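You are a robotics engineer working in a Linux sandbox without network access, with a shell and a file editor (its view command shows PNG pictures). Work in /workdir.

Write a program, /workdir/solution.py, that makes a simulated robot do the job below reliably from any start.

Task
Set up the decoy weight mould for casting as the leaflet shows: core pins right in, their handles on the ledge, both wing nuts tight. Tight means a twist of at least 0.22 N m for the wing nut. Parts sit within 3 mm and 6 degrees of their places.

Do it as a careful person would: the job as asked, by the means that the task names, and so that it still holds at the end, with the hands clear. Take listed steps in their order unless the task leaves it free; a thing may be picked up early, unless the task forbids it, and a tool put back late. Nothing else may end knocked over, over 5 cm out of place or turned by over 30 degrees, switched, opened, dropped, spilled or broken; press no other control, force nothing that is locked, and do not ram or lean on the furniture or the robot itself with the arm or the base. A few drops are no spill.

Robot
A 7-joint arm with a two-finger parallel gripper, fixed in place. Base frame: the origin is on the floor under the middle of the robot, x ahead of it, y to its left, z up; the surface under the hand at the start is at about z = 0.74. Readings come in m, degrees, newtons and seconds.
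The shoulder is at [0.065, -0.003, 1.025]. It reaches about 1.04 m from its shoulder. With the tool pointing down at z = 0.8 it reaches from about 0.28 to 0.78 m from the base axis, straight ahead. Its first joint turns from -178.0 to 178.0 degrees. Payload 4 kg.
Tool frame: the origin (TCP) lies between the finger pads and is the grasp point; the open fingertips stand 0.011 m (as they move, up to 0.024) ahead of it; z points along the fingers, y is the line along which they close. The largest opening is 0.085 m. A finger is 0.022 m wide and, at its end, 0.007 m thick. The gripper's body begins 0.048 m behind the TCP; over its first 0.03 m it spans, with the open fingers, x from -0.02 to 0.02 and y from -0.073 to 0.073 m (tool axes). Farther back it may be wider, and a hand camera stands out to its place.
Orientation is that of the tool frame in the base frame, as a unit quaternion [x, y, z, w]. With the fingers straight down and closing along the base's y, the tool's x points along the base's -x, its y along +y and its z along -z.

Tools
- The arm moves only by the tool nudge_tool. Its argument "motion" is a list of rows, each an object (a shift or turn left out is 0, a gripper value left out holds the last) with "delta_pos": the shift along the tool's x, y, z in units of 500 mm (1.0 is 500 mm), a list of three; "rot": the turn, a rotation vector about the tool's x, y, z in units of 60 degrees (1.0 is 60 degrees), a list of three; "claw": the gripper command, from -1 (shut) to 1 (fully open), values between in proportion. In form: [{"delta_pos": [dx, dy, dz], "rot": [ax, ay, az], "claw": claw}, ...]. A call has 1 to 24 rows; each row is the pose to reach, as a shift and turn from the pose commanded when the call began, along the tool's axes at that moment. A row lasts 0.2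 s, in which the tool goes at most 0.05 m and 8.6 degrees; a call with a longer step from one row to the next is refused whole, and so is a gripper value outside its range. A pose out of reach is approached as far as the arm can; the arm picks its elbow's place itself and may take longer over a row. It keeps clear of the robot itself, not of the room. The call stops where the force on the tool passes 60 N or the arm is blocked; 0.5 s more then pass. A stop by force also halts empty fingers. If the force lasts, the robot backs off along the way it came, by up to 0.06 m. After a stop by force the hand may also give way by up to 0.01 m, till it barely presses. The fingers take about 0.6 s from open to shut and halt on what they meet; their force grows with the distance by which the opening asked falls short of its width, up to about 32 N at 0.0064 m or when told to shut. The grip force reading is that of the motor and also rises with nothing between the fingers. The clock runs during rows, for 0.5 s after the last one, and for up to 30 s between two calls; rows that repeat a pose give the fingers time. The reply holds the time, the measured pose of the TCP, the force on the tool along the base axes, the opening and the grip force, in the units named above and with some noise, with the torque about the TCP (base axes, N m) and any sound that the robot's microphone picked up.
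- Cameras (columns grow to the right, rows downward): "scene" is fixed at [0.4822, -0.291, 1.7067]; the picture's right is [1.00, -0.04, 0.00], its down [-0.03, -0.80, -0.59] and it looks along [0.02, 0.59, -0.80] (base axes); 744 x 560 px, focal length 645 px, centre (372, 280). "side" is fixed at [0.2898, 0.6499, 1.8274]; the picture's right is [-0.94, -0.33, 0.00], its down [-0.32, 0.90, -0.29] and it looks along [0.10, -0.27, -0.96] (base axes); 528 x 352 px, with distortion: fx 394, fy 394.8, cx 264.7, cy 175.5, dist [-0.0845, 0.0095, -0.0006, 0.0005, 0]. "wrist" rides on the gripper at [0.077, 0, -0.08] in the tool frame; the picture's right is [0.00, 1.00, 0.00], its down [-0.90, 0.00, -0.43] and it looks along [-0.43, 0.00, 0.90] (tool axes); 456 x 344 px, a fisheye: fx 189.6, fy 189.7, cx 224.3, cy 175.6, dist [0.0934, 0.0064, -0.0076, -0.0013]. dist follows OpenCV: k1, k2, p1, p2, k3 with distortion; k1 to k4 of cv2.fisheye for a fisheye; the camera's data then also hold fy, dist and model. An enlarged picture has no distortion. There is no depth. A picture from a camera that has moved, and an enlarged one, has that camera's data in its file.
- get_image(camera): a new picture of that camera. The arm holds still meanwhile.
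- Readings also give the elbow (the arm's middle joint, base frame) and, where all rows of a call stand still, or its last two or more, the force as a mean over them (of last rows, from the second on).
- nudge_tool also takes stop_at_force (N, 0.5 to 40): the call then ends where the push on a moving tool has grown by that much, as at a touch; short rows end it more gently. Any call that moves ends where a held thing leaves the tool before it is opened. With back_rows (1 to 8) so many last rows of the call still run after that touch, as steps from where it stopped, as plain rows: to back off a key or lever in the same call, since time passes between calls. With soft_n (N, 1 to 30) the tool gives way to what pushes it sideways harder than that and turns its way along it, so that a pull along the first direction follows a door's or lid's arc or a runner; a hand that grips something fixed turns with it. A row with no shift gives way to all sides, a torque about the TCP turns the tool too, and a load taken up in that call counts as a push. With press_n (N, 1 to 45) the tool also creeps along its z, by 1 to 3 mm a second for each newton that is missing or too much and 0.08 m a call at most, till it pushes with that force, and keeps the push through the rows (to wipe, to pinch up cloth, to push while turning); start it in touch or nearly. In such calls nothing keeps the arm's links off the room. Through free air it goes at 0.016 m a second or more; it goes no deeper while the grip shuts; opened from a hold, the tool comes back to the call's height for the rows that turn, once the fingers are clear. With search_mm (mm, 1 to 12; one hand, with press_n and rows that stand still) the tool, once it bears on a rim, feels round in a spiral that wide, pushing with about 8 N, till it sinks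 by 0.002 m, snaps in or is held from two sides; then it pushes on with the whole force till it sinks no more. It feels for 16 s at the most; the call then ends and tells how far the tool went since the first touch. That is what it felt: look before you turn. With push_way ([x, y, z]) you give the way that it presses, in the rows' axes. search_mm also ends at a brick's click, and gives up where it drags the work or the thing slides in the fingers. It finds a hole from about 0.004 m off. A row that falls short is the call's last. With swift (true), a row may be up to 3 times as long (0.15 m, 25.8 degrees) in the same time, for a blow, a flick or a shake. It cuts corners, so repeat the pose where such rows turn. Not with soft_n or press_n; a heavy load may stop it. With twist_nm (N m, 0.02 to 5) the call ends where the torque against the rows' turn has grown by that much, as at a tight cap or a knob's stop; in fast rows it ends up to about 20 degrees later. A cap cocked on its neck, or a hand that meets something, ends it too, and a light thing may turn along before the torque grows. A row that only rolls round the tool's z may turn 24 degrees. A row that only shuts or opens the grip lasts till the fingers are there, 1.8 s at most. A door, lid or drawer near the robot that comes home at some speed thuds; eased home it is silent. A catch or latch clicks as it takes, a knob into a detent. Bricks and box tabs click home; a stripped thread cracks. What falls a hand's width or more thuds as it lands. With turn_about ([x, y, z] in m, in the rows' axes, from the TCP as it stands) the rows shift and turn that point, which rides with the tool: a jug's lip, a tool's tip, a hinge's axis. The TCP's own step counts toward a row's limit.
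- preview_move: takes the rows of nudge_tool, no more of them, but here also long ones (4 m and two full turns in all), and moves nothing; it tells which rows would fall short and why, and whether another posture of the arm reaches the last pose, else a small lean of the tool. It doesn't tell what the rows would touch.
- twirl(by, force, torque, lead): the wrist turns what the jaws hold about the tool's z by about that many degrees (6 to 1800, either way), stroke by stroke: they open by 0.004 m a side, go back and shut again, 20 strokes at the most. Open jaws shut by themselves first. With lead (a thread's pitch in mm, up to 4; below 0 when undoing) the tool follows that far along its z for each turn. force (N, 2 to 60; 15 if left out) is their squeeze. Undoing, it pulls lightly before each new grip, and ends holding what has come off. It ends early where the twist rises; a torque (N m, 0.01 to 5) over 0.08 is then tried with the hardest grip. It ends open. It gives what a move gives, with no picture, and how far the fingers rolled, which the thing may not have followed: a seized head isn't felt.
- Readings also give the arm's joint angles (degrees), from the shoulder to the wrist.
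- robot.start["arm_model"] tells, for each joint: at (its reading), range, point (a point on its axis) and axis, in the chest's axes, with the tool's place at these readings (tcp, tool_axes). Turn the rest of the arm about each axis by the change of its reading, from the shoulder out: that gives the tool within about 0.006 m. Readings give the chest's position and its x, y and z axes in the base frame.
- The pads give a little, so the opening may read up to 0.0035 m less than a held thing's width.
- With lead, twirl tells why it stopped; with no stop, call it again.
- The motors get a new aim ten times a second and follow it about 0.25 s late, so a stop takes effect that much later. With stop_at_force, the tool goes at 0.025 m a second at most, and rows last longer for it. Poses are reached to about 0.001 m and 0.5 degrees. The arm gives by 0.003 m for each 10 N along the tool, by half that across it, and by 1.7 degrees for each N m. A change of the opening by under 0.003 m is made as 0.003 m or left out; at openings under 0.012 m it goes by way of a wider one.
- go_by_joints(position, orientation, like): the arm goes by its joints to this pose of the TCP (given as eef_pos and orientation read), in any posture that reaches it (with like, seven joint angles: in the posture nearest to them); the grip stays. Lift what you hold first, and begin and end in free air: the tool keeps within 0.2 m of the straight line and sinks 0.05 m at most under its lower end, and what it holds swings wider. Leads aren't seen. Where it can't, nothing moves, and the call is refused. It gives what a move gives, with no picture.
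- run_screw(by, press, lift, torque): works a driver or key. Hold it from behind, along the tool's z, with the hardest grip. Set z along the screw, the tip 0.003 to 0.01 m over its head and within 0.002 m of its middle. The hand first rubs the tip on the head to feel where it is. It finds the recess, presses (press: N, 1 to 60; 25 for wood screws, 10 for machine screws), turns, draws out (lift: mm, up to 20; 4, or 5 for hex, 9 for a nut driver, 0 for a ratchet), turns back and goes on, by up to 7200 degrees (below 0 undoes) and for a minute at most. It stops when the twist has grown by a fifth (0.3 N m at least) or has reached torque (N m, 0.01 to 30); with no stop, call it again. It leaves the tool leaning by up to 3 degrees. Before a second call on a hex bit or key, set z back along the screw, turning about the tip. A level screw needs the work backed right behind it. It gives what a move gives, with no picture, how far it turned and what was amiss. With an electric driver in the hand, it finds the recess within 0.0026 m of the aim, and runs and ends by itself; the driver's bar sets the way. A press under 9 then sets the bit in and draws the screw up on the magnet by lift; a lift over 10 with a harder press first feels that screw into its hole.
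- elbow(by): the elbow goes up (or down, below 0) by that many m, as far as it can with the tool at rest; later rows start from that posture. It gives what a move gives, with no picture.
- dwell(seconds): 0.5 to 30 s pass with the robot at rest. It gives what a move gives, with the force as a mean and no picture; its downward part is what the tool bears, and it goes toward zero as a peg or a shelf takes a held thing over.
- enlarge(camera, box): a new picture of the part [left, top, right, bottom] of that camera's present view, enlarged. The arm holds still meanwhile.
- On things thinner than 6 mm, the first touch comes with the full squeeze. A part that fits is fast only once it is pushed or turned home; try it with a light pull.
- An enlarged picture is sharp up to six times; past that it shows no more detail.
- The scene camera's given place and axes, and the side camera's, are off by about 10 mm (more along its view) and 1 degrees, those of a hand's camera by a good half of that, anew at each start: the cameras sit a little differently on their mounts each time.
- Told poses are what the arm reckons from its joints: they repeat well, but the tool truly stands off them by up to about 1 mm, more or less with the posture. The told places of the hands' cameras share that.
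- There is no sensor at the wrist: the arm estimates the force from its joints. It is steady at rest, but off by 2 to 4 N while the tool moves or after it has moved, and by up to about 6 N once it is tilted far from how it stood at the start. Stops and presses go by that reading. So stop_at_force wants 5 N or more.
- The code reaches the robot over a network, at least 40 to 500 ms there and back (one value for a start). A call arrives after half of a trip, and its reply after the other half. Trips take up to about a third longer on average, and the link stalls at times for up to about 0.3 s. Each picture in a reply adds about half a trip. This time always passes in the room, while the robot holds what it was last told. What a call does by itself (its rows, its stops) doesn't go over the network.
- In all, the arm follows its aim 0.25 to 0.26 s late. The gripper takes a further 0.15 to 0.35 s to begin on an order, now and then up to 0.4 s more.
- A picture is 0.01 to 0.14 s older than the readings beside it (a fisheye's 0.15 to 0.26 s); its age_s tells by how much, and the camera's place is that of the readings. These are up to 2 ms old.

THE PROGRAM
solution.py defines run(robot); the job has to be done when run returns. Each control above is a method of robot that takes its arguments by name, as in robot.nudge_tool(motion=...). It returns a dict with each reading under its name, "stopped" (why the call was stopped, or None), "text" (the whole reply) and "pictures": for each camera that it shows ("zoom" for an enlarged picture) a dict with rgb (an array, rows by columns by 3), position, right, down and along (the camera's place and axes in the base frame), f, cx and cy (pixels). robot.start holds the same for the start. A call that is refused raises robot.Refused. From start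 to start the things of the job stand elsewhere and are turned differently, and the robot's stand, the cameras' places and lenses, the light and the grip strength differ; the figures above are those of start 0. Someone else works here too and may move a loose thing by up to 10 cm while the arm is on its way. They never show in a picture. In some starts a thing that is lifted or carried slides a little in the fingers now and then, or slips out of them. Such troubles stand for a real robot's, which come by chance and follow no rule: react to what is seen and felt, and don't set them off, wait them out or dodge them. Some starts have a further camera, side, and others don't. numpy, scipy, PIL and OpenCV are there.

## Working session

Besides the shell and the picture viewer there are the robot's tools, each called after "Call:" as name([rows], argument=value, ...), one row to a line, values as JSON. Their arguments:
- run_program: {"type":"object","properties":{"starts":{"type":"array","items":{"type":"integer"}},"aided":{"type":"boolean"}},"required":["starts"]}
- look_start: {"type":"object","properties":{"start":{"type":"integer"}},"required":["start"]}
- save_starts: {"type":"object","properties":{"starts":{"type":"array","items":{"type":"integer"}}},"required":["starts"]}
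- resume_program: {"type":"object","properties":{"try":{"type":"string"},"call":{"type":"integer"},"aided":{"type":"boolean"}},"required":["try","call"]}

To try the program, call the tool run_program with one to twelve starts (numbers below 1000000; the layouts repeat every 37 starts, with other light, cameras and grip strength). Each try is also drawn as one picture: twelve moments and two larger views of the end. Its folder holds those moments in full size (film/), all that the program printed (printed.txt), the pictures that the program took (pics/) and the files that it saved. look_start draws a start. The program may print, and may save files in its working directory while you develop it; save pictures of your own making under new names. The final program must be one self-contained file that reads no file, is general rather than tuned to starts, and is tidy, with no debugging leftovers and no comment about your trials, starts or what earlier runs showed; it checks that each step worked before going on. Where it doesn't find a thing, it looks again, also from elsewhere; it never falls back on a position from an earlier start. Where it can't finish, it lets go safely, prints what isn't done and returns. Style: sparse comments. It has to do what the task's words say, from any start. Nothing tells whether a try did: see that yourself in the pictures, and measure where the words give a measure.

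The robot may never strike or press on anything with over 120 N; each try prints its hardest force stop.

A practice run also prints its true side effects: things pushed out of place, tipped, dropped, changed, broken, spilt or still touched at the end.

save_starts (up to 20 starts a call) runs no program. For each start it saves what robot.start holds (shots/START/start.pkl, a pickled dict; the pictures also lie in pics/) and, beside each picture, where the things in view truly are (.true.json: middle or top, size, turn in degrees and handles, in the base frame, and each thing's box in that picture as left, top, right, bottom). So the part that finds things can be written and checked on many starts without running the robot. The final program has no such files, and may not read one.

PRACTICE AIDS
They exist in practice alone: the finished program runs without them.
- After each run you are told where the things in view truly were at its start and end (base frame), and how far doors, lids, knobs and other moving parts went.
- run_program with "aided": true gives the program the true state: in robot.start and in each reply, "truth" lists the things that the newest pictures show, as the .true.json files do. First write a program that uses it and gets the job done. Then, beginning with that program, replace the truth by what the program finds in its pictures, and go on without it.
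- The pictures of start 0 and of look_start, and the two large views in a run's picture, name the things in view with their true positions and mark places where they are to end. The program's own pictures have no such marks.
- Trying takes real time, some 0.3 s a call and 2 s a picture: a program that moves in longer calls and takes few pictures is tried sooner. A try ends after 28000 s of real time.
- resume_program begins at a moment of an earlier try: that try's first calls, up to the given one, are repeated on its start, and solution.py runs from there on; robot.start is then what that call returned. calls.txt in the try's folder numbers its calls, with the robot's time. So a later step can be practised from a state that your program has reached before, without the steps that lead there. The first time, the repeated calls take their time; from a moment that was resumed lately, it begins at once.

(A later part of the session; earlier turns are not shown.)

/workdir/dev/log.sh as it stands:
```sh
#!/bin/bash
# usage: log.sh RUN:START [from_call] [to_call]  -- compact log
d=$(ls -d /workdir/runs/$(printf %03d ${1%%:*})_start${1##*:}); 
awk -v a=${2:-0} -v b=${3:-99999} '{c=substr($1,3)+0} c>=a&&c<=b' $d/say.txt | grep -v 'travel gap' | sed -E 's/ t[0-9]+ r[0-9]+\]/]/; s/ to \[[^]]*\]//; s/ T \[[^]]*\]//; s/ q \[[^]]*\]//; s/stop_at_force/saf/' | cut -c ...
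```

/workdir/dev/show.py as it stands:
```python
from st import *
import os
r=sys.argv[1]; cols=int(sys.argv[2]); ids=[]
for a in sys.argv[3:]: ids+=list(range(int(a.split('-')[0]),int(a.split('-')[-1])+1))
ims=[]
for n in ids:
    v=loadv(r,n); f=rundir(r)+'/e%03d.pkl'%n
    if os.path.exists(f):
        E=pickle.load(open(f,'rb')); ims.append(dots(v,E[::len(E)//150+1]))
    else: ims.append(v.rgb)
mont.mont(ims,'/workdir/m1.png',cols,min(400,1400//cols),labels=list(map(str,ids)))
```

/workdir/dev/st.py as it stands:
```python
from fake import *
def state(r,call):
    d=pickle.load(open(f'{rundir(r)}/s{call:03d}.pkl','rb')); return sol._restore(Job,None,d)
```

```bash
cd /workdir/dev; python3 show.py 22:18 4 67 68 69 70 72 75 81 103; cd ..; W=150 dev/log.sh 22:18 560 700 | grep -E "plan|TROUBLE|scan|gripped" | head -40
```

```text
[c560] scan 134 [('pouring cup', 0, [0.99, 0.83], [-0.1, 0.9, -0.2])]
[c560] plan pouring cup lean 0 slack 0.018 cost 0.1749
[c565] gripped 0.026 off [0.13,0.39,0.51]
[c572] scan 136 [('pouring cup', 1, [0.93, 0.58], [14.2, -9.3, -3.5])]
[c574] scan 137 [('pouring cup', 0, [0.99, 0.83], [1.2, -41.2, -0.2])]
[c574] plan pouring cup lean 0 slack 0.018 cost 0.174
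[c579] gripped 0.026 off [0.27,0.16,-0.57]
[c586] scan 139 [('pouring cup', 1, [0.99, 0.53], [14.5, -9.8, -3.5])]
[c588] scan 140 [('pouring cup', 0, [0.98, 0.81], [1.6, -40.8, -0.2])]
[c588] plan pouring cup lean 0 slack 0.018 cost 0.174
[c593] gripped 0.026 off [-0.34,-0.35,-0.25]
[c600] scan 142 [('pouring cup', 1, [0.96, 0.48], [14.6, -9.8, -3.5])]
[c602] scan 143 [('pouring cup', 0, [0.99, 0.81], [1.8, -41.7, -0.2])]
[c602] plan pouring cup lean 0 slack 0.018 cost 0.174
[c607] gripped 0.026 off [0.17,-0.26,-0.08]
[c614] scan 145 [('pouring cup', 1, [0.97, 0.48], [14.4, -9.9, -3.5])]
[c616] scan 146 [('pouring cup', 0, [0.99, 0.81], [0.6, -40.5, -0.2])]
[c616] plan pouring cup lean 0 slack 0.018 cost 0.174
[c621] gripped 0.0257 off [0.58,0.09,-0.54]
[c628] scan 148 [('pouring cup', 1, [0.93, 0.48], [14.9, -9.7, -3.5])]
[c630] scan 149 [('pouring cup', 0, [0.99, 0.85], [1.9, -41.1, -0.2])]
[c630] plan pouring cup lean 0 slack 0.018 cost 0.174
[c635] gripped 0.0257 off [-0.54,0.37,-0.06]
[c642] scan 151 [('pouring cup', 1, [0.94, 0.48], [14.6, -9.7, -3.5])]
[c644] scan 152 [('pouring cup', 0, [0.99, 0.84], [1.3, -40.9, -0.2])]
[c644] plan pouring cup lean 0 slack 0.018 cost 0.174
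[c649] gripped 0.0251 off [-0.5,0.35,-0.25]
[c656] scan 154 [('pouring cup', 1, [0.93, 0.53], [14.2, -9.5, -3.5])]
[c658] scan 155 [('pouring cup', 0, [0.99, 0.84], [0.3, -41.6, -0.2])]
[c658] plan pouring cup lean 0 slack 0.018 cost 0.174
[c663] gripped 0.0245 off [-0.68,-0.31,0.]
[c668] TROUBLE a pouring cup could not be taken
[c672] scan 158 [('pouring cup', 1, [0.95, 0.62], [14.4, -9.4, -3.5])]
[c674] scan 159 [('pouring cup', 0, [0.99, 0.85], [2.0, -41.8, -0.2])]
[c674] plan pouring cup lean 0 slack 0.018 cost 0.1741
[c679] gripped 0.0239 off [0.24,-0.13,0.55]
[c686] scan 161 [('pouring cup', 1, [0.94, 0.51], [14.6, -9.6, -3.5])]
[c688] scan 162 [('pouring cup', 0, [0.97, 0.87], [2.0, -40.9, -0.2])]
[c688] plan pouring cup lean 0 slack 0.018 cost 0.174
[c693] gripped 0.0239 off [0.09,-0.2,0.29]
```

View /workdir/m1.png

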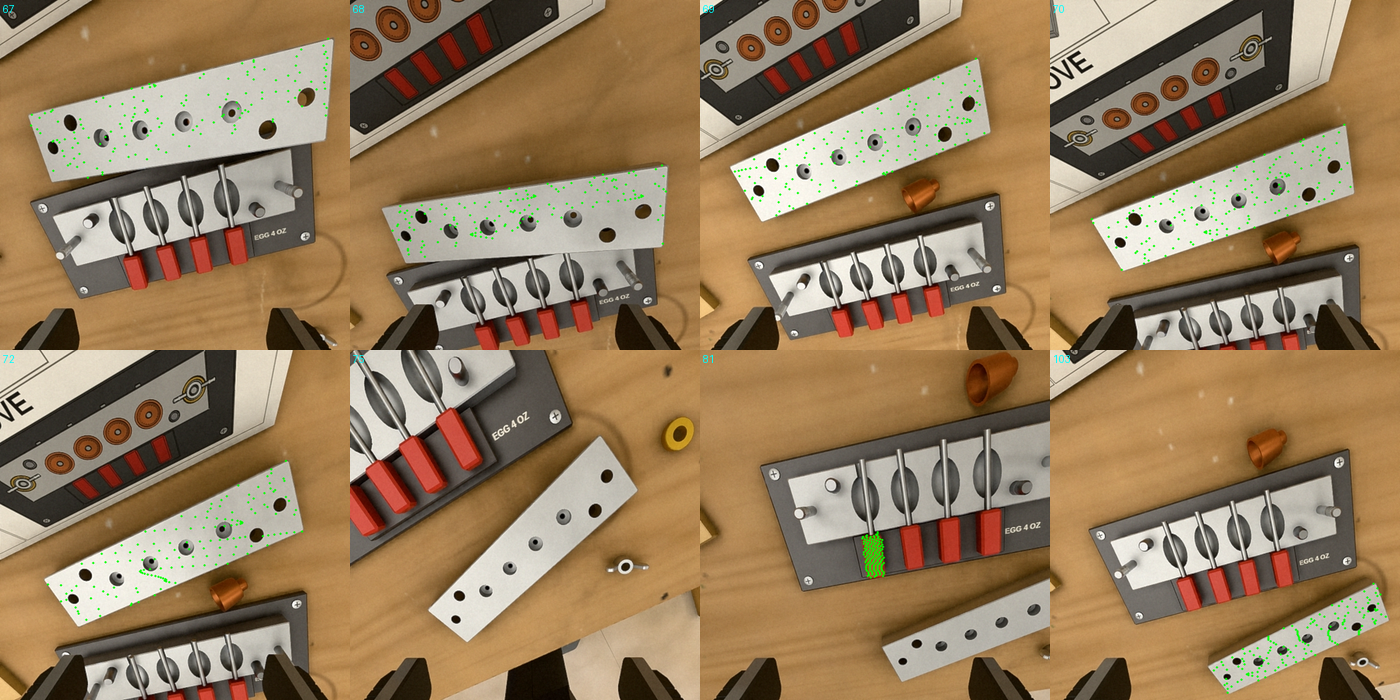

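```bash
cd /workdir; wc -l src/*.py; cat src/a_head.py src/b_view.py src/c_things.py
```

```text
  105 src/a_head.py
  149 src/b_view.py
  253 src/c_things.py
  182 src/d_spot.py
  142 src/e_arm.py
   77 src/f_room.py
  313 src/g_cell.py
  341 src/h_hand.py
  251 src/i_job.py
 1813 total
"""Sets up the decoy weight mould: guide pins, core pins, top, collars, wing nuts, pouring cups."""
import itertools
from collections import namedtuple

import cv2
import numpy as np
from scipy.optimize import least_squares
from scipy.spatial.transform import Rotation

EX, EY, EZ = np.eye(3)
PAIR = np.array([-1.0, 1.0])
DEG = np.pi / 180

# Robot, in m. Hand measures are in the tool frame.
SHOULDER, BODY = np.array([0.06, 0.0, 1.025]), (-0.08, 0.0)
UPPER_ARM, FOREARM, HAND = 0.4208, 0.3143, 0.3095
REACH, STRAIN = 0.730, 0.742
OPEN = 0.085
CAM_AT = np.array([0.077, 0.0, -0.08])
CAM_AXES = Rotation.from_matrix([[0, -0.9027, -0.4304], [1, 0, 0], [0, -0.4304, 0.9027]]).as_matrix()
BENCH = 0.74

# Mould, from the middle of the lower half's face: x along it, y away from the ledge.
FACE = 0.026
PIN_HOLES = np.array([[-0.070, 0.014, 0], [0.070, -0.014, 0]])
STUDS = np.array([[-0.092, 0, 0], [0.092, 0, 0]])
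STUD_TOP = 0.038
CAVITIES = np.array([[x, 0, 0] for x in (-0.048, -0.016, 0.016, 0.048)])
TOP_THICK = 0.022
PITCH, TIGHT = 0.00125, 0.22


class Trouble(Exception):
    pass


def wrap(angle, period=2 * np.pi):
    return (angle + period / 2) % period - period / 2


def unit(v):
    return v / max(np.linalg.norm(v), 1e-12)


def turn(vector):
    return Rotation.from_rotvec(vector).as_matrix()


def rotvec(R):
    return Rotation.from_matrix(R).as_rotvec()


def heading(angle):
    return np.array([np.cos(angle), np.sin(angle), 0.0])


def bearing(v):
    return np.arctan2(v[1], v[0])


def apart(a, b):
    return np.hypot(a[0] - b[0], a[1] - b[1])


def swing(a, b):
    """The smallest rotation vector that takes direction a to direction b."""
    axis = np.cross(a, b)
    return unit(axis) * np.arctan2(np.linalg.norm(axis), np.dot(a, b))


class Pose:
    def __init__(self, p, R=None):
        self.p = np.array(p, float)
        self.R = np.eye(3) if R is None else R

    def __call__(self, points):
        return np.asarray(points) @ self.R.T + self.p

    def __mul__(self, other):
        return Pose(self(other.p), self.R @ other.R)

    def inv(self):
        return Pose(-self.p @ self.R, self.R.T)

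    def local(self, points):
        return (np.asarray(points) - self.p) @ self.R

    def shifted(self, by):
        return Pose(self.p + by, self.R)

    def nudged(self, x):
        return Pose(self.p + x[:3], turn(x[3:6]) @ self.R)


def between(a, b, share):
    return a.nudged(np.r_[b.p - a.p, rotvec(b.R @ a.R.T)] * share)


def flat(p, yaw=0.0):
    return Pose(p, turn(yaw * EZ))


def downward(yaw, lean=(0, 0, 0)):
    """Tool axes with the fingers down and the camera's side towards yaw, then leant."""
    return turn(np.array(lean, float)) @ turn(yaw * EZ) @ np.diag([1.0, -1.0, -1.0])
class View:
    """An undistorted picture; fix corrects the camera's told pose."""

    def __init__(self, picture, fix=None):
        self.rgb = np.ascontiguousarray(picture['rgb'][..., :3], np.uint8)
        self.f = picture['f']
        self.c = np.array([picture['cx'], picture['cy']]) - 0.5
        self.p0 = np.array(picture['position'], float)
        self.R0 = Rotation.from_matrix(np.array([picture[k] for k in ('right', 'down', 'along')]).T).as_matrix()
        self.tool = Pose(self.p0, self.R0) * Pose(CAM_AT, CAM_AXES).inv()
        self.edges = cv2.GaussianBlur(16 * np.sqrt(self.rgb.astype(np.float32) + 4), (0, 0), 0.8)
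        self.correct(np.zeros(6) if fix is None else fix)

    def correct(self, fix):
        self.fix = fix
        self.cam = Pose(self.p0, self.R0) * Pose(fix[:3], turn(fix[3:6]))

    def px(self, points):
        q = self.cam.local(points)
        return q[..., :2] / np.maximum(q[..., 2:], 1e-3) * self.f + self.c

    def ray(self, uv):
        return np.insert((np.asarray(uv) - self.c) / self.f, 2, 1, axis=-1) @ self.cam.R.T

    def hit(self, uv, z):
        d = self.ray(uv)
        return self.cam.p + d * (z - self.cam.p[2]) / np.minimum(d[..., 2:], -0.05)

    def inside(self, uv, margin=0):
        return ((uv >= margin) & (uv <= np.array(self.rgb.shape[1::-1]) - 1 - margin)).all(-1)

    def sample(self, image, uv):
        uv = np.clip(uv, -9999, 9999).astype(np.float32)
        grid = uv if uv.ndim == 3 else uv[:, None]
        out = cv2.remap(image, grid, None, cv2.INTER_LINEAR, borderMode=cv2.BORDER_REPLICATE)
        return out if uv.ndim == 3 else out[:, 0]

    def covered(self, solids, margin):
        """The pixels that the solids cover, each grown by the margin."""
        mask = np.zeros(self.rgb.shape[:2], np.uint8)
        for solid in solids:
            corners = np.clip(self.px(solid.corners(margin)), -20000, 20000).astype(np.int32)
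            cv2.fillConvexPoly(mask, cv2.convexHull(corners), 1)
        return mask > 0

    def seek(self, uv, normal, span):
        """Offset along each normal to the strongest nearby edge, and its strength."""
        t = np.arange(-span - 1, span + 1.01, 0.5)
        profile = self.sample(self.edges, uv[:, None] + t[None, :, None] * normal[:, None])
        slope = np.linalg.norm(profile[:, 2:] - profile[:, :-2], axis=2)
        t = t[1:-1]
        i = np.argmax((slope * np.exp(-0.5 * (t / span) ** 2))[:, 1:-1], 1) + 1
        a, b, c = (slope[np.arange(len(i)), i + k] for k in (-1, 0, 1))
        offset = t[i] + 0.5 * np.clip(0.5 * (a - c) / np.minimum(a - 2 * b + c, -1e-6), -1, 1)
        return offset, b * (self.inside(uv, 2) & (b >= a) & (b >= c))


class Plan:
    """A view as seen from straight above, true for things at the middle's height."""

    def __init__(self, view, middle, half, step):
        n = int(half / step)
        self.step, self.corner = step, np.array(middle) - [n * step, n * step, 0]
        x, y = np.meshgrid(np.arange(2 * n + 1), np.arange(2 * n + 1))
        self.view, self.uv = view, view.px(self.point(x, y))
        self.seen = view.inside(self.uv)

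    def point(self, column, row):
        return self.corner + self.step * np.stack([column, row, 0 * row], -1)

    def of(self, image):
        return self.view.sample(image, self.uv)


# An outline is an array of rows: a point on an edge, then the edge's direction.
def arc(centre, r, n=32, start=0.0, end=2 * np.pi, ry=None):
    a = start + (np.arange(n) + 0.5) / n * (end - start)
    ry = r if ry is None else ry
    return np.c_[centre + np.c_[r * np.cos(a), ry * np.sin(a), 0 * a], -r * np.sin(a), ry * np.cos(a), 0 * a]


def segment(a, b, n=12):
    a, b = np.array(a, float), np.array(b, float)
    return np.c_[a + np.outer((np.arange(n) + 0.5) / n, b - a), np.tile(b - a, (n, 1))]


def placed(outline, pose):
    return np.c_[pose(outline[:, :3]), outline[:, 3:] @ pose.R.T]


def traced(view, outline):
    uv = view.px(outline[:, :3])
    along = view.px(outline[:, :3] + 1e-3 * outline[:, 3:]) - uv
    along /= np.linalg.norm(along, axis=1, keepdims=True) + 1e-12
    return uv, np.c_[along[:, 1], -along[:, 0]]


def fit_edges(views, outlines, sigma, spans=(8, 6, 4, 3, 2, 2), start=None):
    """Finds x so that outlines(x), one per view, lie on edges. Gives x and the share that does."""
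    sigma = np.array(sigma, float)
    x = np.zeros(len(sigma)) if start is None else np.array(start, float)
    free = np.nonzero(sigma)[0]
    for span in spans:
        traces = [traced(v, o) for v, o in zip(views, outlines(x))]
        found = [v.seek(uv, normal, span) for v, (uv, normal) in zip(views, traces)]
        visible = np.concatenate([v.inside(uv, 2) for v, (uv, _) in zip(views, traces)])
        uv, normal = (np.vstack(a) for a in zip(*traces))
        offset, strength = (np.concatenate(a) for a in zip(*found))
        J = np.zeros((len(uv), len(free)))
        for column, i in enumerate(free):
            moved = np.vstack([v.px(o[:, :3]) for v, o in zip(views, outlines(x + 1e-5 * np.eye(len(x))[i]))])
            J[:, column] = ((moved - uv) * normal).sum(1) * sigma[i] / 1e-5
        trust, rest = np.clip(strength / 4 - 0.75, 0, 1), offset
        for k in range(6):
            w = trust / (1 + (rest / max(0.5, 0.5 * span * 0.7 ** k)) ** 2) ** 2
            step = np.linalg.solve(J.T @ (J * w[:, None]) + np.eye(len(free)),
                                   J.T @ (w * offset) - x[free] / sigma[free])
            rest = offset - J @ step
        x[free] += step * sigma[free]
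    outlines(x)
    return x, float((trust * (np.abs(rest) < 1.2)).sum() / max(visible.sum(), 0.3 * len(visible)))


def fit_pose(views, outline, pose, sigma, spans=(8, 6, 4, 3, 2, 2)):
    """outline(eye) gives a thing's edges, in its own frame, as seen from the point eye."""
    shapes = [outline(pose.local(v.cam.p)) for v in views]
    x, share = fit_edges(views, lambda x: [placed(s, pose.nudged(x)) for s in shapes], sigma, spans)
    return pose.nudged(x), share


def slide(view, outline, span):
    """The shift in pixels, up to span each way, that lays an outline best on edges."""
    uv, normal = traced(view, outline)
    gx, gy = (cv2.Sobel(view.edges, -1, *d, scale=0.125) for d in ((1, 0), (0, 1)))
    votes = np.zeros((2 * span + 1, 2 * span + 1), np.float32)
    for centre, (nx, ny) in zip(uv[view.inside(uv)], normal[view.inside(uv)]):
        a, b = (cv2.getRectSubPix(g[..., 1].copy(), votes.shape, tuple(centre)) for g in (gx, gy))
        votes += np.minimum(np.abs(a * nx + b * ny), 8)
    return np.array(cv2.minMaxLoc(cv2.GaussianBlur(votes, (0, 0), 1.5))[3]) - span


def snap(view, outline, pose, sigma, reach):
    """Like fit_pose, for a thing that may be as far as reach (m) from the pose, at the same height."""
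    edges = placed(outline(pose.local(view.cam.p)), pose)
    if not len(edges):
        return pose, 0.0
    middle = edges[:, :3].mean(0)
    shift = slide(view, edges, int(reach * view.f / np.linalg.norm(middle - view.cam.p)) + 2)
    return fit_pose([view], outline, pose.shifted(view.hit(view.px(middle) + shift, middle[2]) - middle), sigma)
class Solid:
    """A box, or with taper a cone's stump about z, whose radius grows by that much for each m of height."""

    def __init__(self, pose, half, taper=None):
        self.pose, self.half, self.taper = pose, np.array(half), taper

    def at(self, pose):
        return Solid(pose * self.pose, self.half, self.taper)

    def distance(self, points):
        q = self.pose.local(points)
        d = np.abs(q) - self.half
        if self.taper is not None:
            d[..., 0] = np.hypot(q[..., 0], q[..., 1]) - self.half[0] - self.taper * q[..., 2].clip(*self.half[2] * PAIR)
            d[..., 1] = -1
        return np.linalg.norm(np.maximum(d, 0), axis=-1) + np.minimum(d.max(-1), 0)

    def balls(self):
        """Spheres (x, y, z, radius) that fill it."""
        r = max(self.half.min(), 0.0025)
        steps = [np.linspace(r - h, h - r, int(2 * (h - r) / r + 1.9)) if h > r else [0] for h in self.half]
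        centres = self.pose(list(itertools.product(*steps)))
        return np.c_[centres, np.full(len(centres), 1.15 * r)]

    def corners(self, margin):
        x, y, z = self.half + margin
        if self.taper is None:
            return self.pose(list(itertools.product(x * PAIR, y * PAIR, z * PAIR)))
        return self.pose(circles(*[(x + self.taper * h, h) for h in z * PAIR], n=12)[:, :3])

    def flanks(self, eye, n=8):
        """The two straight edges that a round solid shows to the eye."""
        e = self.pose.local(eye)
        cosine = (self.half[0] + self.taper * e[2]) / max(np.hypot(*e[:2]), 1e-6)
        if abs(cosine) > 0.9:
            return np.zeros((0, 6))
        ends = [[(self.half[0] + self.taper * z) * heading(bearing(e) + a) + z * EZ for z in self.half[2] * PAIR]
                for a in np.arccos(cosine) * PAIR]
        return placed(np.vstack([segment(a, b, n) for a, b in ends]), self.pose)


def box(x, y, z0, z1, at=(0, 0)):
    return Solid(Pose([*at, (z0 + z1) / 2]), [x, y, (z1 - z0) / 2])


def cone(r0, r1, z0, z1, at=(0, 0)):
    return Solid(Pose([*at, (z0 + z1) / 2]), [(r0 + r1) / 2, (r0 + r1) / 2, (z1 - z0) / 2], (r1 - r0) / (z1 - z0))


def circles(*sizes, n=24):
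    return np.vstack([arc(z * EZ, r, n) for r, z in sizes])


def polyline(corners, step):
    return np.vstack([segment(a, b, int(np.linalg.norm(np.subtract(b, a)) / step) + 1)
                      for a, b in zip(corners, corners[1:])])


def frame(x, y, z, step):
    return polyline([[x, y, z], [-x, y, z], [-x, -y, z], [x, -y, z], [x, y, z]], step)


def unhidden(edges, eye, solids):
    """The edges that no solid hides from the eye."""
    way = eye - edges[:, :3]
    way /= np.linalg.norm(way, axis=1, keepdims=True)
    rays = edges[:, None, :3] + way[:, None] * np.geomspace(0.001, 0.07, 22)[:, None]
    free = np.ones(len(edges), bool)
    for solid in solids:
        free[free] = solid.distance(rays[free]).min(1) > -0.0002
    return edges[free]


def lying(height, tilt=90, axis=EY):
    return Pose(height * EZ, turn(tilt * DEG * axis))


# A way that a thing can lie: its pose over the bench, the turn in degrees after which it looks alike, and the
# marks that it shows, as (colour, points).
Rest = namedtuple('Rest', 'pose period marks')
# Where the fingers take a thing, its width there, and how far the fingertips pass that point.
Hold = namedtuple('Hold', 'point width past')


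class Thing:
    """A thing on the bench. Its origin lies under its middle as it stands upright.

    places: where its kind goes on the mould, turned by any multiple of spin. entry: how far above its place it
    first meets the mould. sure: the share of its outline that must lie on edges for it to count as seen.
    """
    name, colour, count, solids, rests, rims = '', 'steel', 0, [], [], np.zeros((0, 6))
    round, axis, size, height, roll, most_lean = True, 0, 0.0, 0.0, 0.0, np.pi

    def __init__(self, pose, rest=0, score=0.0):
        self.pose, self.rest, self.score = pose, rest, score
        self.done = False

    def shape(self):
        return [solid.at(self.pose) for solid in self.solids]

    def middle(self):
        return self.pose(self.height / 2 * EZ)

    def outline(self, eye):
        flanks = [solid.flanks(eye) for solid in self.solids if solid.taper is not None]
        return unhidden(np.vstack([self.rims] + flanks), eye, self.solids)

    def caught(self, width):
        return -0.0045 < width - self.hold.width < 0.002


class Pin(Thing):
    name, count, size, height, sure = 'guide pin', 2, 0.005, 0.032, 0.32
    area = 0.0003
    solids = [cone(0.0049, 0.0049, 0.0012, 0.0308)]
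    rims = circles((0.0037, 0.032), (0.0049, 0.0308), (0.0049, 0.0012), (0.0037, 0))
    hold = Hold(0.025 * EZ, 0.0098, 0.006)
    places, spin, entry = PIN_HOLES - 0.016 * EZ, 15, 0.016
    rests = [Rest(lying(0, 0), 0, [('grey', circles((0.0022, 0.032), n=6)), ('-grey', circles((0.008, 0.032), n=12))]),
             Rest(lying(0.0049), 180, [('grey', segment([-0.0049, 0, 0.003], [-0.0049, 0, 0.029], 10)),
                                       ('-grey', np.vstack([segment([0, 0, z], [0, 0, z + 0.006], 3) for z in (-0.01, 0.036)])),
                                       ('-grey', np.vstack([segment([0, y, 0], [0, y, 0.032], 5) for y in 0.009 * PAIR]))])]


class Core(Thing):
    name, colour, count, size, height, sure, round, axis = 'core pin', 'red', 4, 0.02, 0.016, 0.45, False, 1
    area = 0.00055
    solids = [box(0.008, 0.018, 0.002, 0.014), box(0.006, 0.016, 0, 0.016),
              cone(0.0025, 0.0025, 0.018, 0.073).at(lying(0.008, -90, EX))]
    rims = np.vstack([frame(0.006, 0.016, 0.016, 0.003), frame(0.008, 0.018, 0.014, 0.003), frame(0.008, 0.018, 0.002, 0.003)])
    hold = Hold(0.008 * EZ, 0.016, 0.005)
    places, spin, entry = CAVITIES + [0, -0.0447, -0.008], 360, 0.008
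    rests = [Rest(lying(0, 0), 360, [('red', frame(0.005, 0.015, 0.015, 0.005)), ('-red', frame(0.013, 0.023, 0.01, 0.008)),
                                     ('steel', segment([0, 0.024, 0.009], [0, 0.068, 0.009]))])]


class Top(Thing):
    name, count, size, height, sure, round = 'mould top', 1, 0.06, TOP_THICK, 0.45, False
    area = 0.01
    solids = [box(0.105, 0.026, 0, TOP_THICK)]
    rims = np.vstack([frame(0.1046, 0.0257, TOP_THICK, 0.006)]
                     + [arc(hole + TOP_THICK * EZ, r, 20) for holes, r in
                        ((PIN_HOLES, 0.0053), (STUDS, 0.0047), (CAVITIES, 0.0062)) for hole in holes])
    hold = Hold(0.017 * EZ, 0.052, 0.006)
    places, spin, entry, most_lean = np.zeros((1, 3)), 180, STUD_TOP, 25 * DEG
    rests = [Rest(lying(0, 0), 180, [('grey', frame(0.101, 0.022, TOP_THICK, 0.015)),
                                     ('-grey', frame(0.11, 0.031, TOP_THICK, 0.015))])]


class Collar(Thing):
    name, colour, count, size, height, sure = 'brass collar', 'brass', 2, 0.011, 0.008, 0.32
    area = 0.00035
    solids = [cone(0.011, 0.011, 0.0004, 0.0076)]
    rims = circles((0.0052, 0.008), (0.0108, 0.0078), (0.011, 0.0004), n=32)
    hold = Hold(0.004 * EZ, 0.022, 0.003)
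    places, spin, entry = STUDS + TOP_THICK * EZ, 15, STUD_TOP - TOP_THICK
    rests = [Rest(lying(0, 0), 0, [('brass', circles((0.0082, 0.008), n=12)), ('-brass', circles((0.016, 0.005), n=12))])]


class Nut(Thing):
    name, count, size, height, sure, round = 'wing nut', 2, 0.018, 0.02, 0.36, False
    area = 0.00035
    solids = [cone(0.0085, 0.007, 0, 0.012), box(0.0155, 0.002, 0.006, 0.0115)] + [
        box(0.003, 0.001, 0.013, 0.019, (x, 0)) for x in 0.0165 * PAIR]
    wing = [(0.008, 0.0037), (0.0155, 0.0065), (0.0196, 0.014), (0.0183, 0.0193), (0.014, 0.02), (0.0075, 0.0123)]
    rims = circles((0.007, 0.012), (0.00425, 0.012), (0.0085, 0))
    hub, tips = Hold(0.006 * EZ, 0.016, 0.0045), Hold(0.014 * EZ, 0.039, 0.005)
    places, spin, entry, roll, most_lean = STUDS + 0.03 * EZ, 15, STUD_TOP - 0.03, 80 * DEG, 9 * DEG
    rests = [Rest(lying(0, 0), 180, [('steel', circles((0.0056, 0.012), n=10)), ('-steel', circles((0.0015, 0.012), n=3)),
                                     ('-steel', np.vstack([arc(0.012 * EZ, 0.012, 4, a, a + 2) for a in (0.57, 3.71)])),
                                     ('steel', np.array([[x, 0, 0.0197] for x in (-0.017, -0.015, 0.015, 0.017)]))]),
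             Rest(lying(0.0084, 97, EX), 360, [('steel', np.array([[x, 0.007, z] for x in (-0.002, 0.002) for z in (0.002, 0.006, 0.01)])),
                                               ('steel', np.array([[s * x, 0.002, z] for s in PAIR for x, z in
                                                                   ((0.011, 0.009), (0.015, 0.012), (0.016, 0.017))])),
                                               ('-steel', np.array([[x, 0, 0.018] for x in (-0.005, 0, 0.005)])),
                                               ('-steel', np.array([[x, 0, 0.0] for x in (-0.018, -0.013, 0.013, 0.018)]))])]

    @property
    def hold(self):
        return self.tips if self.rest else self.hub

    def outline(self, eye):
        wings = [polyline([[s * r, y, z] for r, z in self.wing[first:]], 0.002) for s in PAIR
                 for y, first in ((np.sign(eye[1]) * 0.0019, 0), (-np.sign(eye[1]) * 0.0017, 2))]
        return np.vstack([Thing.outline(self, eye), unhidden(np.vstack(wings), eye, self.solids[:1])])


class Cup(Thing):
    name, colour, count, size, height, sure = 'pouring cup', 'copper', 4, 0.013, 0.03, 0.38
    area = 0.0006
    solids = [cone(0.0058, 0.0058, 0, 0.008), cone(0.011, 0.0131, 0.008, 0.03)]
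    rims = circles((0.0131, 0.03), (0.0111, 0.03), (0.011, 0.008), (0.0058, 0), n=32)
    hold = Hold(0.024 * EZ, 0.0255, 0.007)
    places, spin, entry = CAVITIES + 0.0135 * EZ, 15, 0.0085
    rests = [Rest(lying(0, 0), 0, [('copper', circles((0.005, 0.03), (0.0105, 0.03), n=12)),
                                   ('-copper', circles((0.017, 0.027), n=16))]),
             Rest(lying(0.0103, 84.5), 360, [('copper', np.array([[0, y, z] for y in (-0.008, 0, 0.008) for z in (0.011, 0.019, 0.027)])),
                                             ('copper', segment([0, -0.005, 0.002], [0, 0.005, 0.002], 3)),
                                             ('-copper', np.array([[0, y, z] for y in 0.012 * PAIR for z in (0, 0.002)])),
                                             ('-copper', np.vstack([segment([0, y, 0.01], [0, y, 0.03], 3) for y in 0.017 * PAIR]))])]


class Block(Thing):
    name, count, size, height, sure, round = 'pin block', 1, 0.06, 0.013, 0.3, False
    solids = [box(0.1, 0.0425, 0, 0.013)]
    rims = frame(0.1, 0.0425, 0.013, 0.006)
    rests = [Rest(lying(0, 0), 180, [('pale', frame(0.096, 0.038, 0.013, 0.015)), ('-pale', frame(0.105, 0.047, 0.013, 0.015))])]


class Stray(Thing):
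    """A thing that lies awry, known only by the patch that it covers; the fingers close across yaw."""
    round = False

    def __init__(self, kind, patch, yaw):
        middle = flat(patch.mean(0), yaw)
        x, y, _ = middle.local(patch).T
        low, high = np.percentile(y[np.abs(x) < 0.012], (1, 99))
        super().__init__(middle * Pose([0, (low + high) / 2, -0.008]))
        length = 0.075 if kind is Core else np.abs(x).max()
        self.kind, self.name, self.hold = kind, kind.name, Hold(0.008 * EZ, high - low, 0.007)
        self.solids = [box(length, max(np.abs(y).max(), 0.01), -0.3 * length, 0.02)]

    def caught(self, width):
        return width > 0.003


class Base(Thing):
    """The mould's lower half; its origin is the middle of its face."""
    solids = [box(0.13, 0.0565, -FACE, -0.018, (0, -0.0155)), box(0.105, 0.026, -0.018, 0),
              box(0.066, 0.0195, -0.018, -0.008, (0, -0.0465))] + [cone(0.004, 0.004, 0, STUD_TOP, s[:2]) for s in STUDS]
    rims = np.vstack([arc(hole, 0.0051, 24) for hole in PIN_HOLES] + [arc(s + STUD_TOP * EZ, 0.003, 16) for s in STUDS]
                     + [arc([x, y, -0.0165], 0.00435, 12) for x in 0.119 * PAIR for y in (-0.061, 0.033)]
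                     + [arc(c, r, 8, -1.1, 1.1, 0.017) for c in CAVITIES for r in 0.011 * PAIR])

    def outline(self, eye):
        edges = [self.rims]
        for s in PAIR:
            if s * eye[0] < 0.09:
                edges += [segment([s * 0.1046, -0.023, 0], [s * 0.1046, 0.023, 0], 10),
                          segment([s * 0.13, -0.068, -0.0194], [s * 0.13, 0.037, -0.0194], 10)]
            if s * eye[1] < 0.015:
                edges += [segment([-0.1, s * 0.0257, 0], [0.1, s * 0.0257, 0], 30)]
        return np.vstack(edges)


class Leaflet(Thing):
    """Its origin is the middle of its foot."""
    half, slant = 0.21, 0.297 * np.array([0, np.sin(30 * DEG), np.cos(30 * DEG)])
    solids = [Solid(Pose(slant / 2, turn(-30 * DEG * EX)) * Pose([0, 0.03, 0]), [0.215, 0.034, 0.152]),
              box(0.215, 0.11, -0.005, 0.005, (0, 0.11))]


KINDS = Top, Block, Core, Cup, Collar, Nut, Pin
```

```bash
cd /workdir; cat src/d_spot.py
```

```text
def tones(view):
    """Log brightness and two log colour ratios of a view."""
    r, g, b = cv2.split(np.log(cv2.GaussianBlur(view.rgb.astype(np.float32), (0, 0), 0.7) + 8))
    return cv2.merge([(r + g) / 2, r - g, g - b])


def rectangle(size, step, yaw, x0, x1, y0, y1):
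    x, y = np.meshgrid(*[(np.arange(size) - size // 2) * step] * 2)
    u, v = x * np.cos(yaw) + y * np.sin(yaw), y * np.cos(yaw) - x * np.sin(yaw)
    inner = np.minimum(np.minimum(u - x0, x1 - u), np.minimum(v - y0, y1 - v))
    return np.clip(inner / step + 0.5, 0, 1).astype(np.float32)


def spot_base(view, middle, half, step, yaws):
    """Best match of a bright bar on a dark plate on wood: score and the mould's pose."""
    plan = Plan(view, middle, half, step)
    tone = plan.of(tones(view))
    light, warm = tone[..., 0], tone[..., 1] + tone[..., 2]
    size, best = 2 * int(0.17 / step) + 1, (-np.inf, None)
    for yaw in yaws:
        bar = rectangle(size, step, yaw, -0.105, 0.105, -0.026, 0.026)
        plate = rectangle(size, step, yaw, -0.13, 0.13, -0.072, 0.041)
        around = rectangle(size, step, yaw, -0.145, 0.145, -0.087, 0.056)
        bar, plate, around = (m / m.sum() for m in (bar, plate - bar, around - plate))

        def mean(image, mask):
            return cv2.filter2D(image, -1, mask)

        score = np.minimum(mean(light, bar - plate), mean(light, around - plate) + 0.2)
        score = np.minimum(score, np.minimum(mean(warm, around - plate), mean(warm, around - bar))) + 0.3 * score
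        score[mean(plan.seen.astype(np.float32), plate) < 0.8] = -9
        _, top, _, (column, row) = cv2.minMaxLoc(score)
        if top > best[0]:
            best = top, flat(plan.point(column, row), yaw)
    return best


def pads_outline(width):
    tip, edges = fingertip(width), []
    for s in (-1, 1):
        y0, y1, z0, z1 = s * (width / 2 + 0.0015), s * (width / 2 + 0.00657), tip - 0.03755, tip - 0.0035
        edges += [segment([0.011, y, z0 + 0.001], [0.011, y, z1 - 0.001], 16) for y in (y0, y1)]
        edges += [segment([0.011, y0, z], [0.011, y1, z], 8)[1:-1] for z in (z0, z1)]
    return np.vstack(edges)


def spot_leaflet(view, mould):
    """The pose of the middle of the leaflet's foot, from its white margin."""
    tone = tones(view)
    white = cv2.GaussianBlur(np.clip(tone[..., 0] - tone[..., 1] - np.abs(tone[..., 2]), 4, 6), (0, 0), 1)

    def rim(inset):
        low, high = inset / 0.297 * Leaflet.slant, 0.7 * Leaflet.slant
        x = (Leaflet.half - inset) * EX
        return np.vstack([segment(low - x, low + x, 16), segment(low - x, high - x, 7), segment(low + x, high + x, 7)])

    x, y = np.meshgrid(np.arange(-0.3, 0.3, 0.008), np.arange(0.06, 0.42, 0.006))
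    feet = mould(np.c_[x.ravel(), y.ravel(), np.full(x.size, -FACE)])
    best = -np.inf, None
    for yaw in bearing(mould.R[:, 0]) + np.arange(-45, 46, 2) * DEG:
        inner, outer = (view.sample(white, view.px(feet[:, None] + flat([0, 0, 0], yaw)(rim(d)[:, :3])))
                        for d in (0.008, -0.008))
        score = np.minimum(inner - outer, 0.8).mean(1)
        if score.max() > best[0]:
            best = score.max(), flat(feet[score.argmax()], yaw)
    pose, _ = fit_pose([view], lambda eye: rim(0), best[1], [0.01, 0.01, 0, 0, 0, 0.03], (5, 4, 3, 2))
    return best[0], pose


def colours(view, grey):
    """How much each pixel has of each colour, from 0 to 1. grey is the tone of bare metal."""
    light, red, yellow = cv2.split(tones(view) - grey)
    wood = (np.abs(red - 0.27) < 0.08) & (np.abs(yellow - 0.44) < 0.1)
    light -= np.percentile(light[wood], 40) if wood.sum() > 100 else np.median(light)

    def over(value, limit, width):
        return np.clip((value - limit) / width + 0.5, 0, 1)

    tint = np.abs(red) + np.abs(yellow)
    maps = {'grey': over(-tint, -0.22, 0.2) * over(light, -1.3, 0.3),
            'steel': over(-tint, -0.42, 0.25) * over(light, -0.7, 0.3),
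            'red': over(red, 0.62, 0.2) * over(0.55 * red - yellow, 0, 0.2),
            'copper': over(red, 0.43, 0.12) * over(yellow - 0.5 * red, 0, 0.2),
            'brass': over(yellow + 0.6 * np.clip(light, -1, 0.5) - red, 0.45, 0.14) * over(-red, -0.4, 0.1),
            'pale': over(0.3 * light - red, -0.18, 0.08) * over(yellow, 0.22, 0.1) * over(-yellow, -0.55, 0.1),
            'wood': over(-np.abs(red - 0.26), -0.14, 0.05) * over(-np.abs(yellow - 0.5), -0.22, 0.05) * over(light, -0.9, 0.2)}
    return {**maps, **{'-' + name: 1 - image for name, image in maps.items()}}


def changed(view, before, level):
    """The pixels that differ from an earlier view, taken from about the same place, of things near that level."""
    pixels = np.moveaxis(np.indices(view.rgb.shape[:2])[::-1], 0, -1)
    now, then = tones(view)[..., 0], before.sample(tones(before)[..., 0], before.px(view.hit(pixels, level)))
    then += np.median(now - then)
    around = np.ones((3, 3), np.uint8)
    return (now > cv2.dilate(then, around) + 0.18) | (now < cv2.erode(then, around) - 0.18)


def marked(view, maps, marks, pose, shifts, least=0.45):
    """The shifts of the pose at which the marks have their colours, and how well they do."""
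    worst, total = np.ones(len(shifts)), np.zeros(len(shifts))
    for colour, points in marks:
        if not len(shifts):
            break
        uv = view.px(shifts[:, None] + pose(points[:, :3]))
        seen = view.inside(uv)
        share = (view.sample(maps[colour], uv) * seen).sum(1) / np.maximum(seen.sum(1), 0.6 * len(points))
        good = share >= least
        shifts, worst, total = shifts[good], np.minimum(worst, share)[good], (total + share)[good]
    return shifts, (worst + total / len(marks)) / 2


def spot(view, maps, kind, index, level, middle, half):
    """Things of a kind that, by their colours, lie in that way and at that level."""
    rest, period, marks = kind.rests[index]
    x, y = np.meshgrid(*[np.arange(-half, half, 0.003 if kind.size > 0.05 else 0.0012)] * 2)
    grid = np.c_[x.ravel() + middle[0], y.ravel() + middle[1], np.full(x.size, level)]
    colour, points = marks[0]
    centre = rest(points[:, :3].mean(0))
    blur = int(np.clip(1.4 * kind.size * view.f / np.linalg.norm(view.cam.p - middle), 6, 40))
    near = cv2.blur(maps[colour], (blur, blur))
    uv = view.px(grid + centre[2] * EZ)
    seen = view.inside(uv, 4)
    column, row = uv[seen].astype(int).T
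    places = grid[seen][near[row, column] > 0.15]
    found = []
    for yaw in np.arange(0, max(period, 1), 3 if kind in (Top, Block, Core) else 12) * DEG:
        pose = flat([0, 0, 0], yaw) * rest.shifted(-centre * [1, 1, 0])
        shifts, scores = marked(view, maps, marks, pose, places[::len(places) // 6000 + 1])
        found += [(score, *shift, yaw) for shift, score in zip(shifts, scores)]
    found, things = np.array(found).reshape(-1, 5), []
    while len(found) and len(things) < 10:
        best = found[found[:, 0].argmax()]
        close = np.hypot(*(found[:, 1:3] - best[1:3]).T) < max(1.3 * kind.size, 0.017)
        ties = found[close & (found[:, 0] > best[0] - 0.02)]
        turns = wrap(ties[:, 4] - best[4], max(period, 1) * DEG)
        pose = flat(ties[:, 1:4].mean(0), best[4] + turns[np.abs(turns) < 0.5].mean())
        things.append(kind(pose * rest.shifted(-centre * [1, 1, 0]), index, best[0]))
        found = found[~close]
    return things


def hidden(point, eye, solids, margin):
    ray = point + np.linspace(0, 1, 80)[:, None] * (eye - point)
    return any(solid.distance(ray).min() < margin for solid in solids)


def overlay(thing, view, image):
    """Lays the thing's silhouette on the patch of its colour. Gives that pose and how alike they are."""
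    middle, best = thing.middle(), (0.0, thing.pose)
    centre, scale = view.px(middle), view.f / np.linalg.norm(view.cam.p - middle)
    half, span = int(0.026 * scale), int(0.011 * scale)

    def crop(array, half):
        return cv2.warpAffine(np.float32(array), np.c_[np.eye(2), half - centre], (2 * half + 1,) * 2)

    image = cv2.GaussianBlur(crop(image, half + span), (0, 0), 0.0005 * scale) + 1e-3
    for yaw in np.arange(0, thing.rests[thing.rest].period, 6) * DEG:
        pose = flat(middle, yaw) * thing.pose.shifted(-middle)
        # The flanks of steel mirror the bench.
        shape, around = (crop(view.covered([solid.at(pose) for solid in thing.solids], margin), half)
                         for margin in (-0.001 * (thing.colour == 'steel'), 0.004))
        alike = cv2.matchTemplate(image, shape, cv2.TM_CCORR_NORMED, mask=around)
        _, score, _, shift = cv2.minMaxLoc(np.nan_to_num(alike, posinf=0))
        if score > best[0]:
            best = score, pose.shifted(view.hit(centre + shift - span, middle[2]) - middle)
    return best[1], best[0]


def rate(thing, view, maps):
    """Lays the thing on the view's edges and scores it by edges and colours."""
    _, period, marks = thing.rests[thing.rest]
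    sigma = [0.002, 0.002, 0, 0, 0, 0.06 if period else 0]
    pose, alike = overlay(thing, view, maps[thing.colour]) if thing.round and thing.rest else (thing.pose, 0)
    if isinstance(thing, Pin) and thing.rest:
        # Its streaks of light drown its edges.
        fits = [(pose, max(5 * (alike - 0.82), 0))]
    else:
        fits = [snap(view, thing.outline, pose, sigma, 0.003), fit_pose([view], thing.outline, pose, sigma, (3, 2, 2))]
    scores = [marked(view, maps, marks, pose, np.zeros((1, 3)), 0)[1][0] + share for pose, share in fits]
    thing.score, (thing.pose, thing.share) = max(scores), fits[np.argmax(scores)]
    thing.parts = thing.score - thing.share, thing.share  #DBG
```

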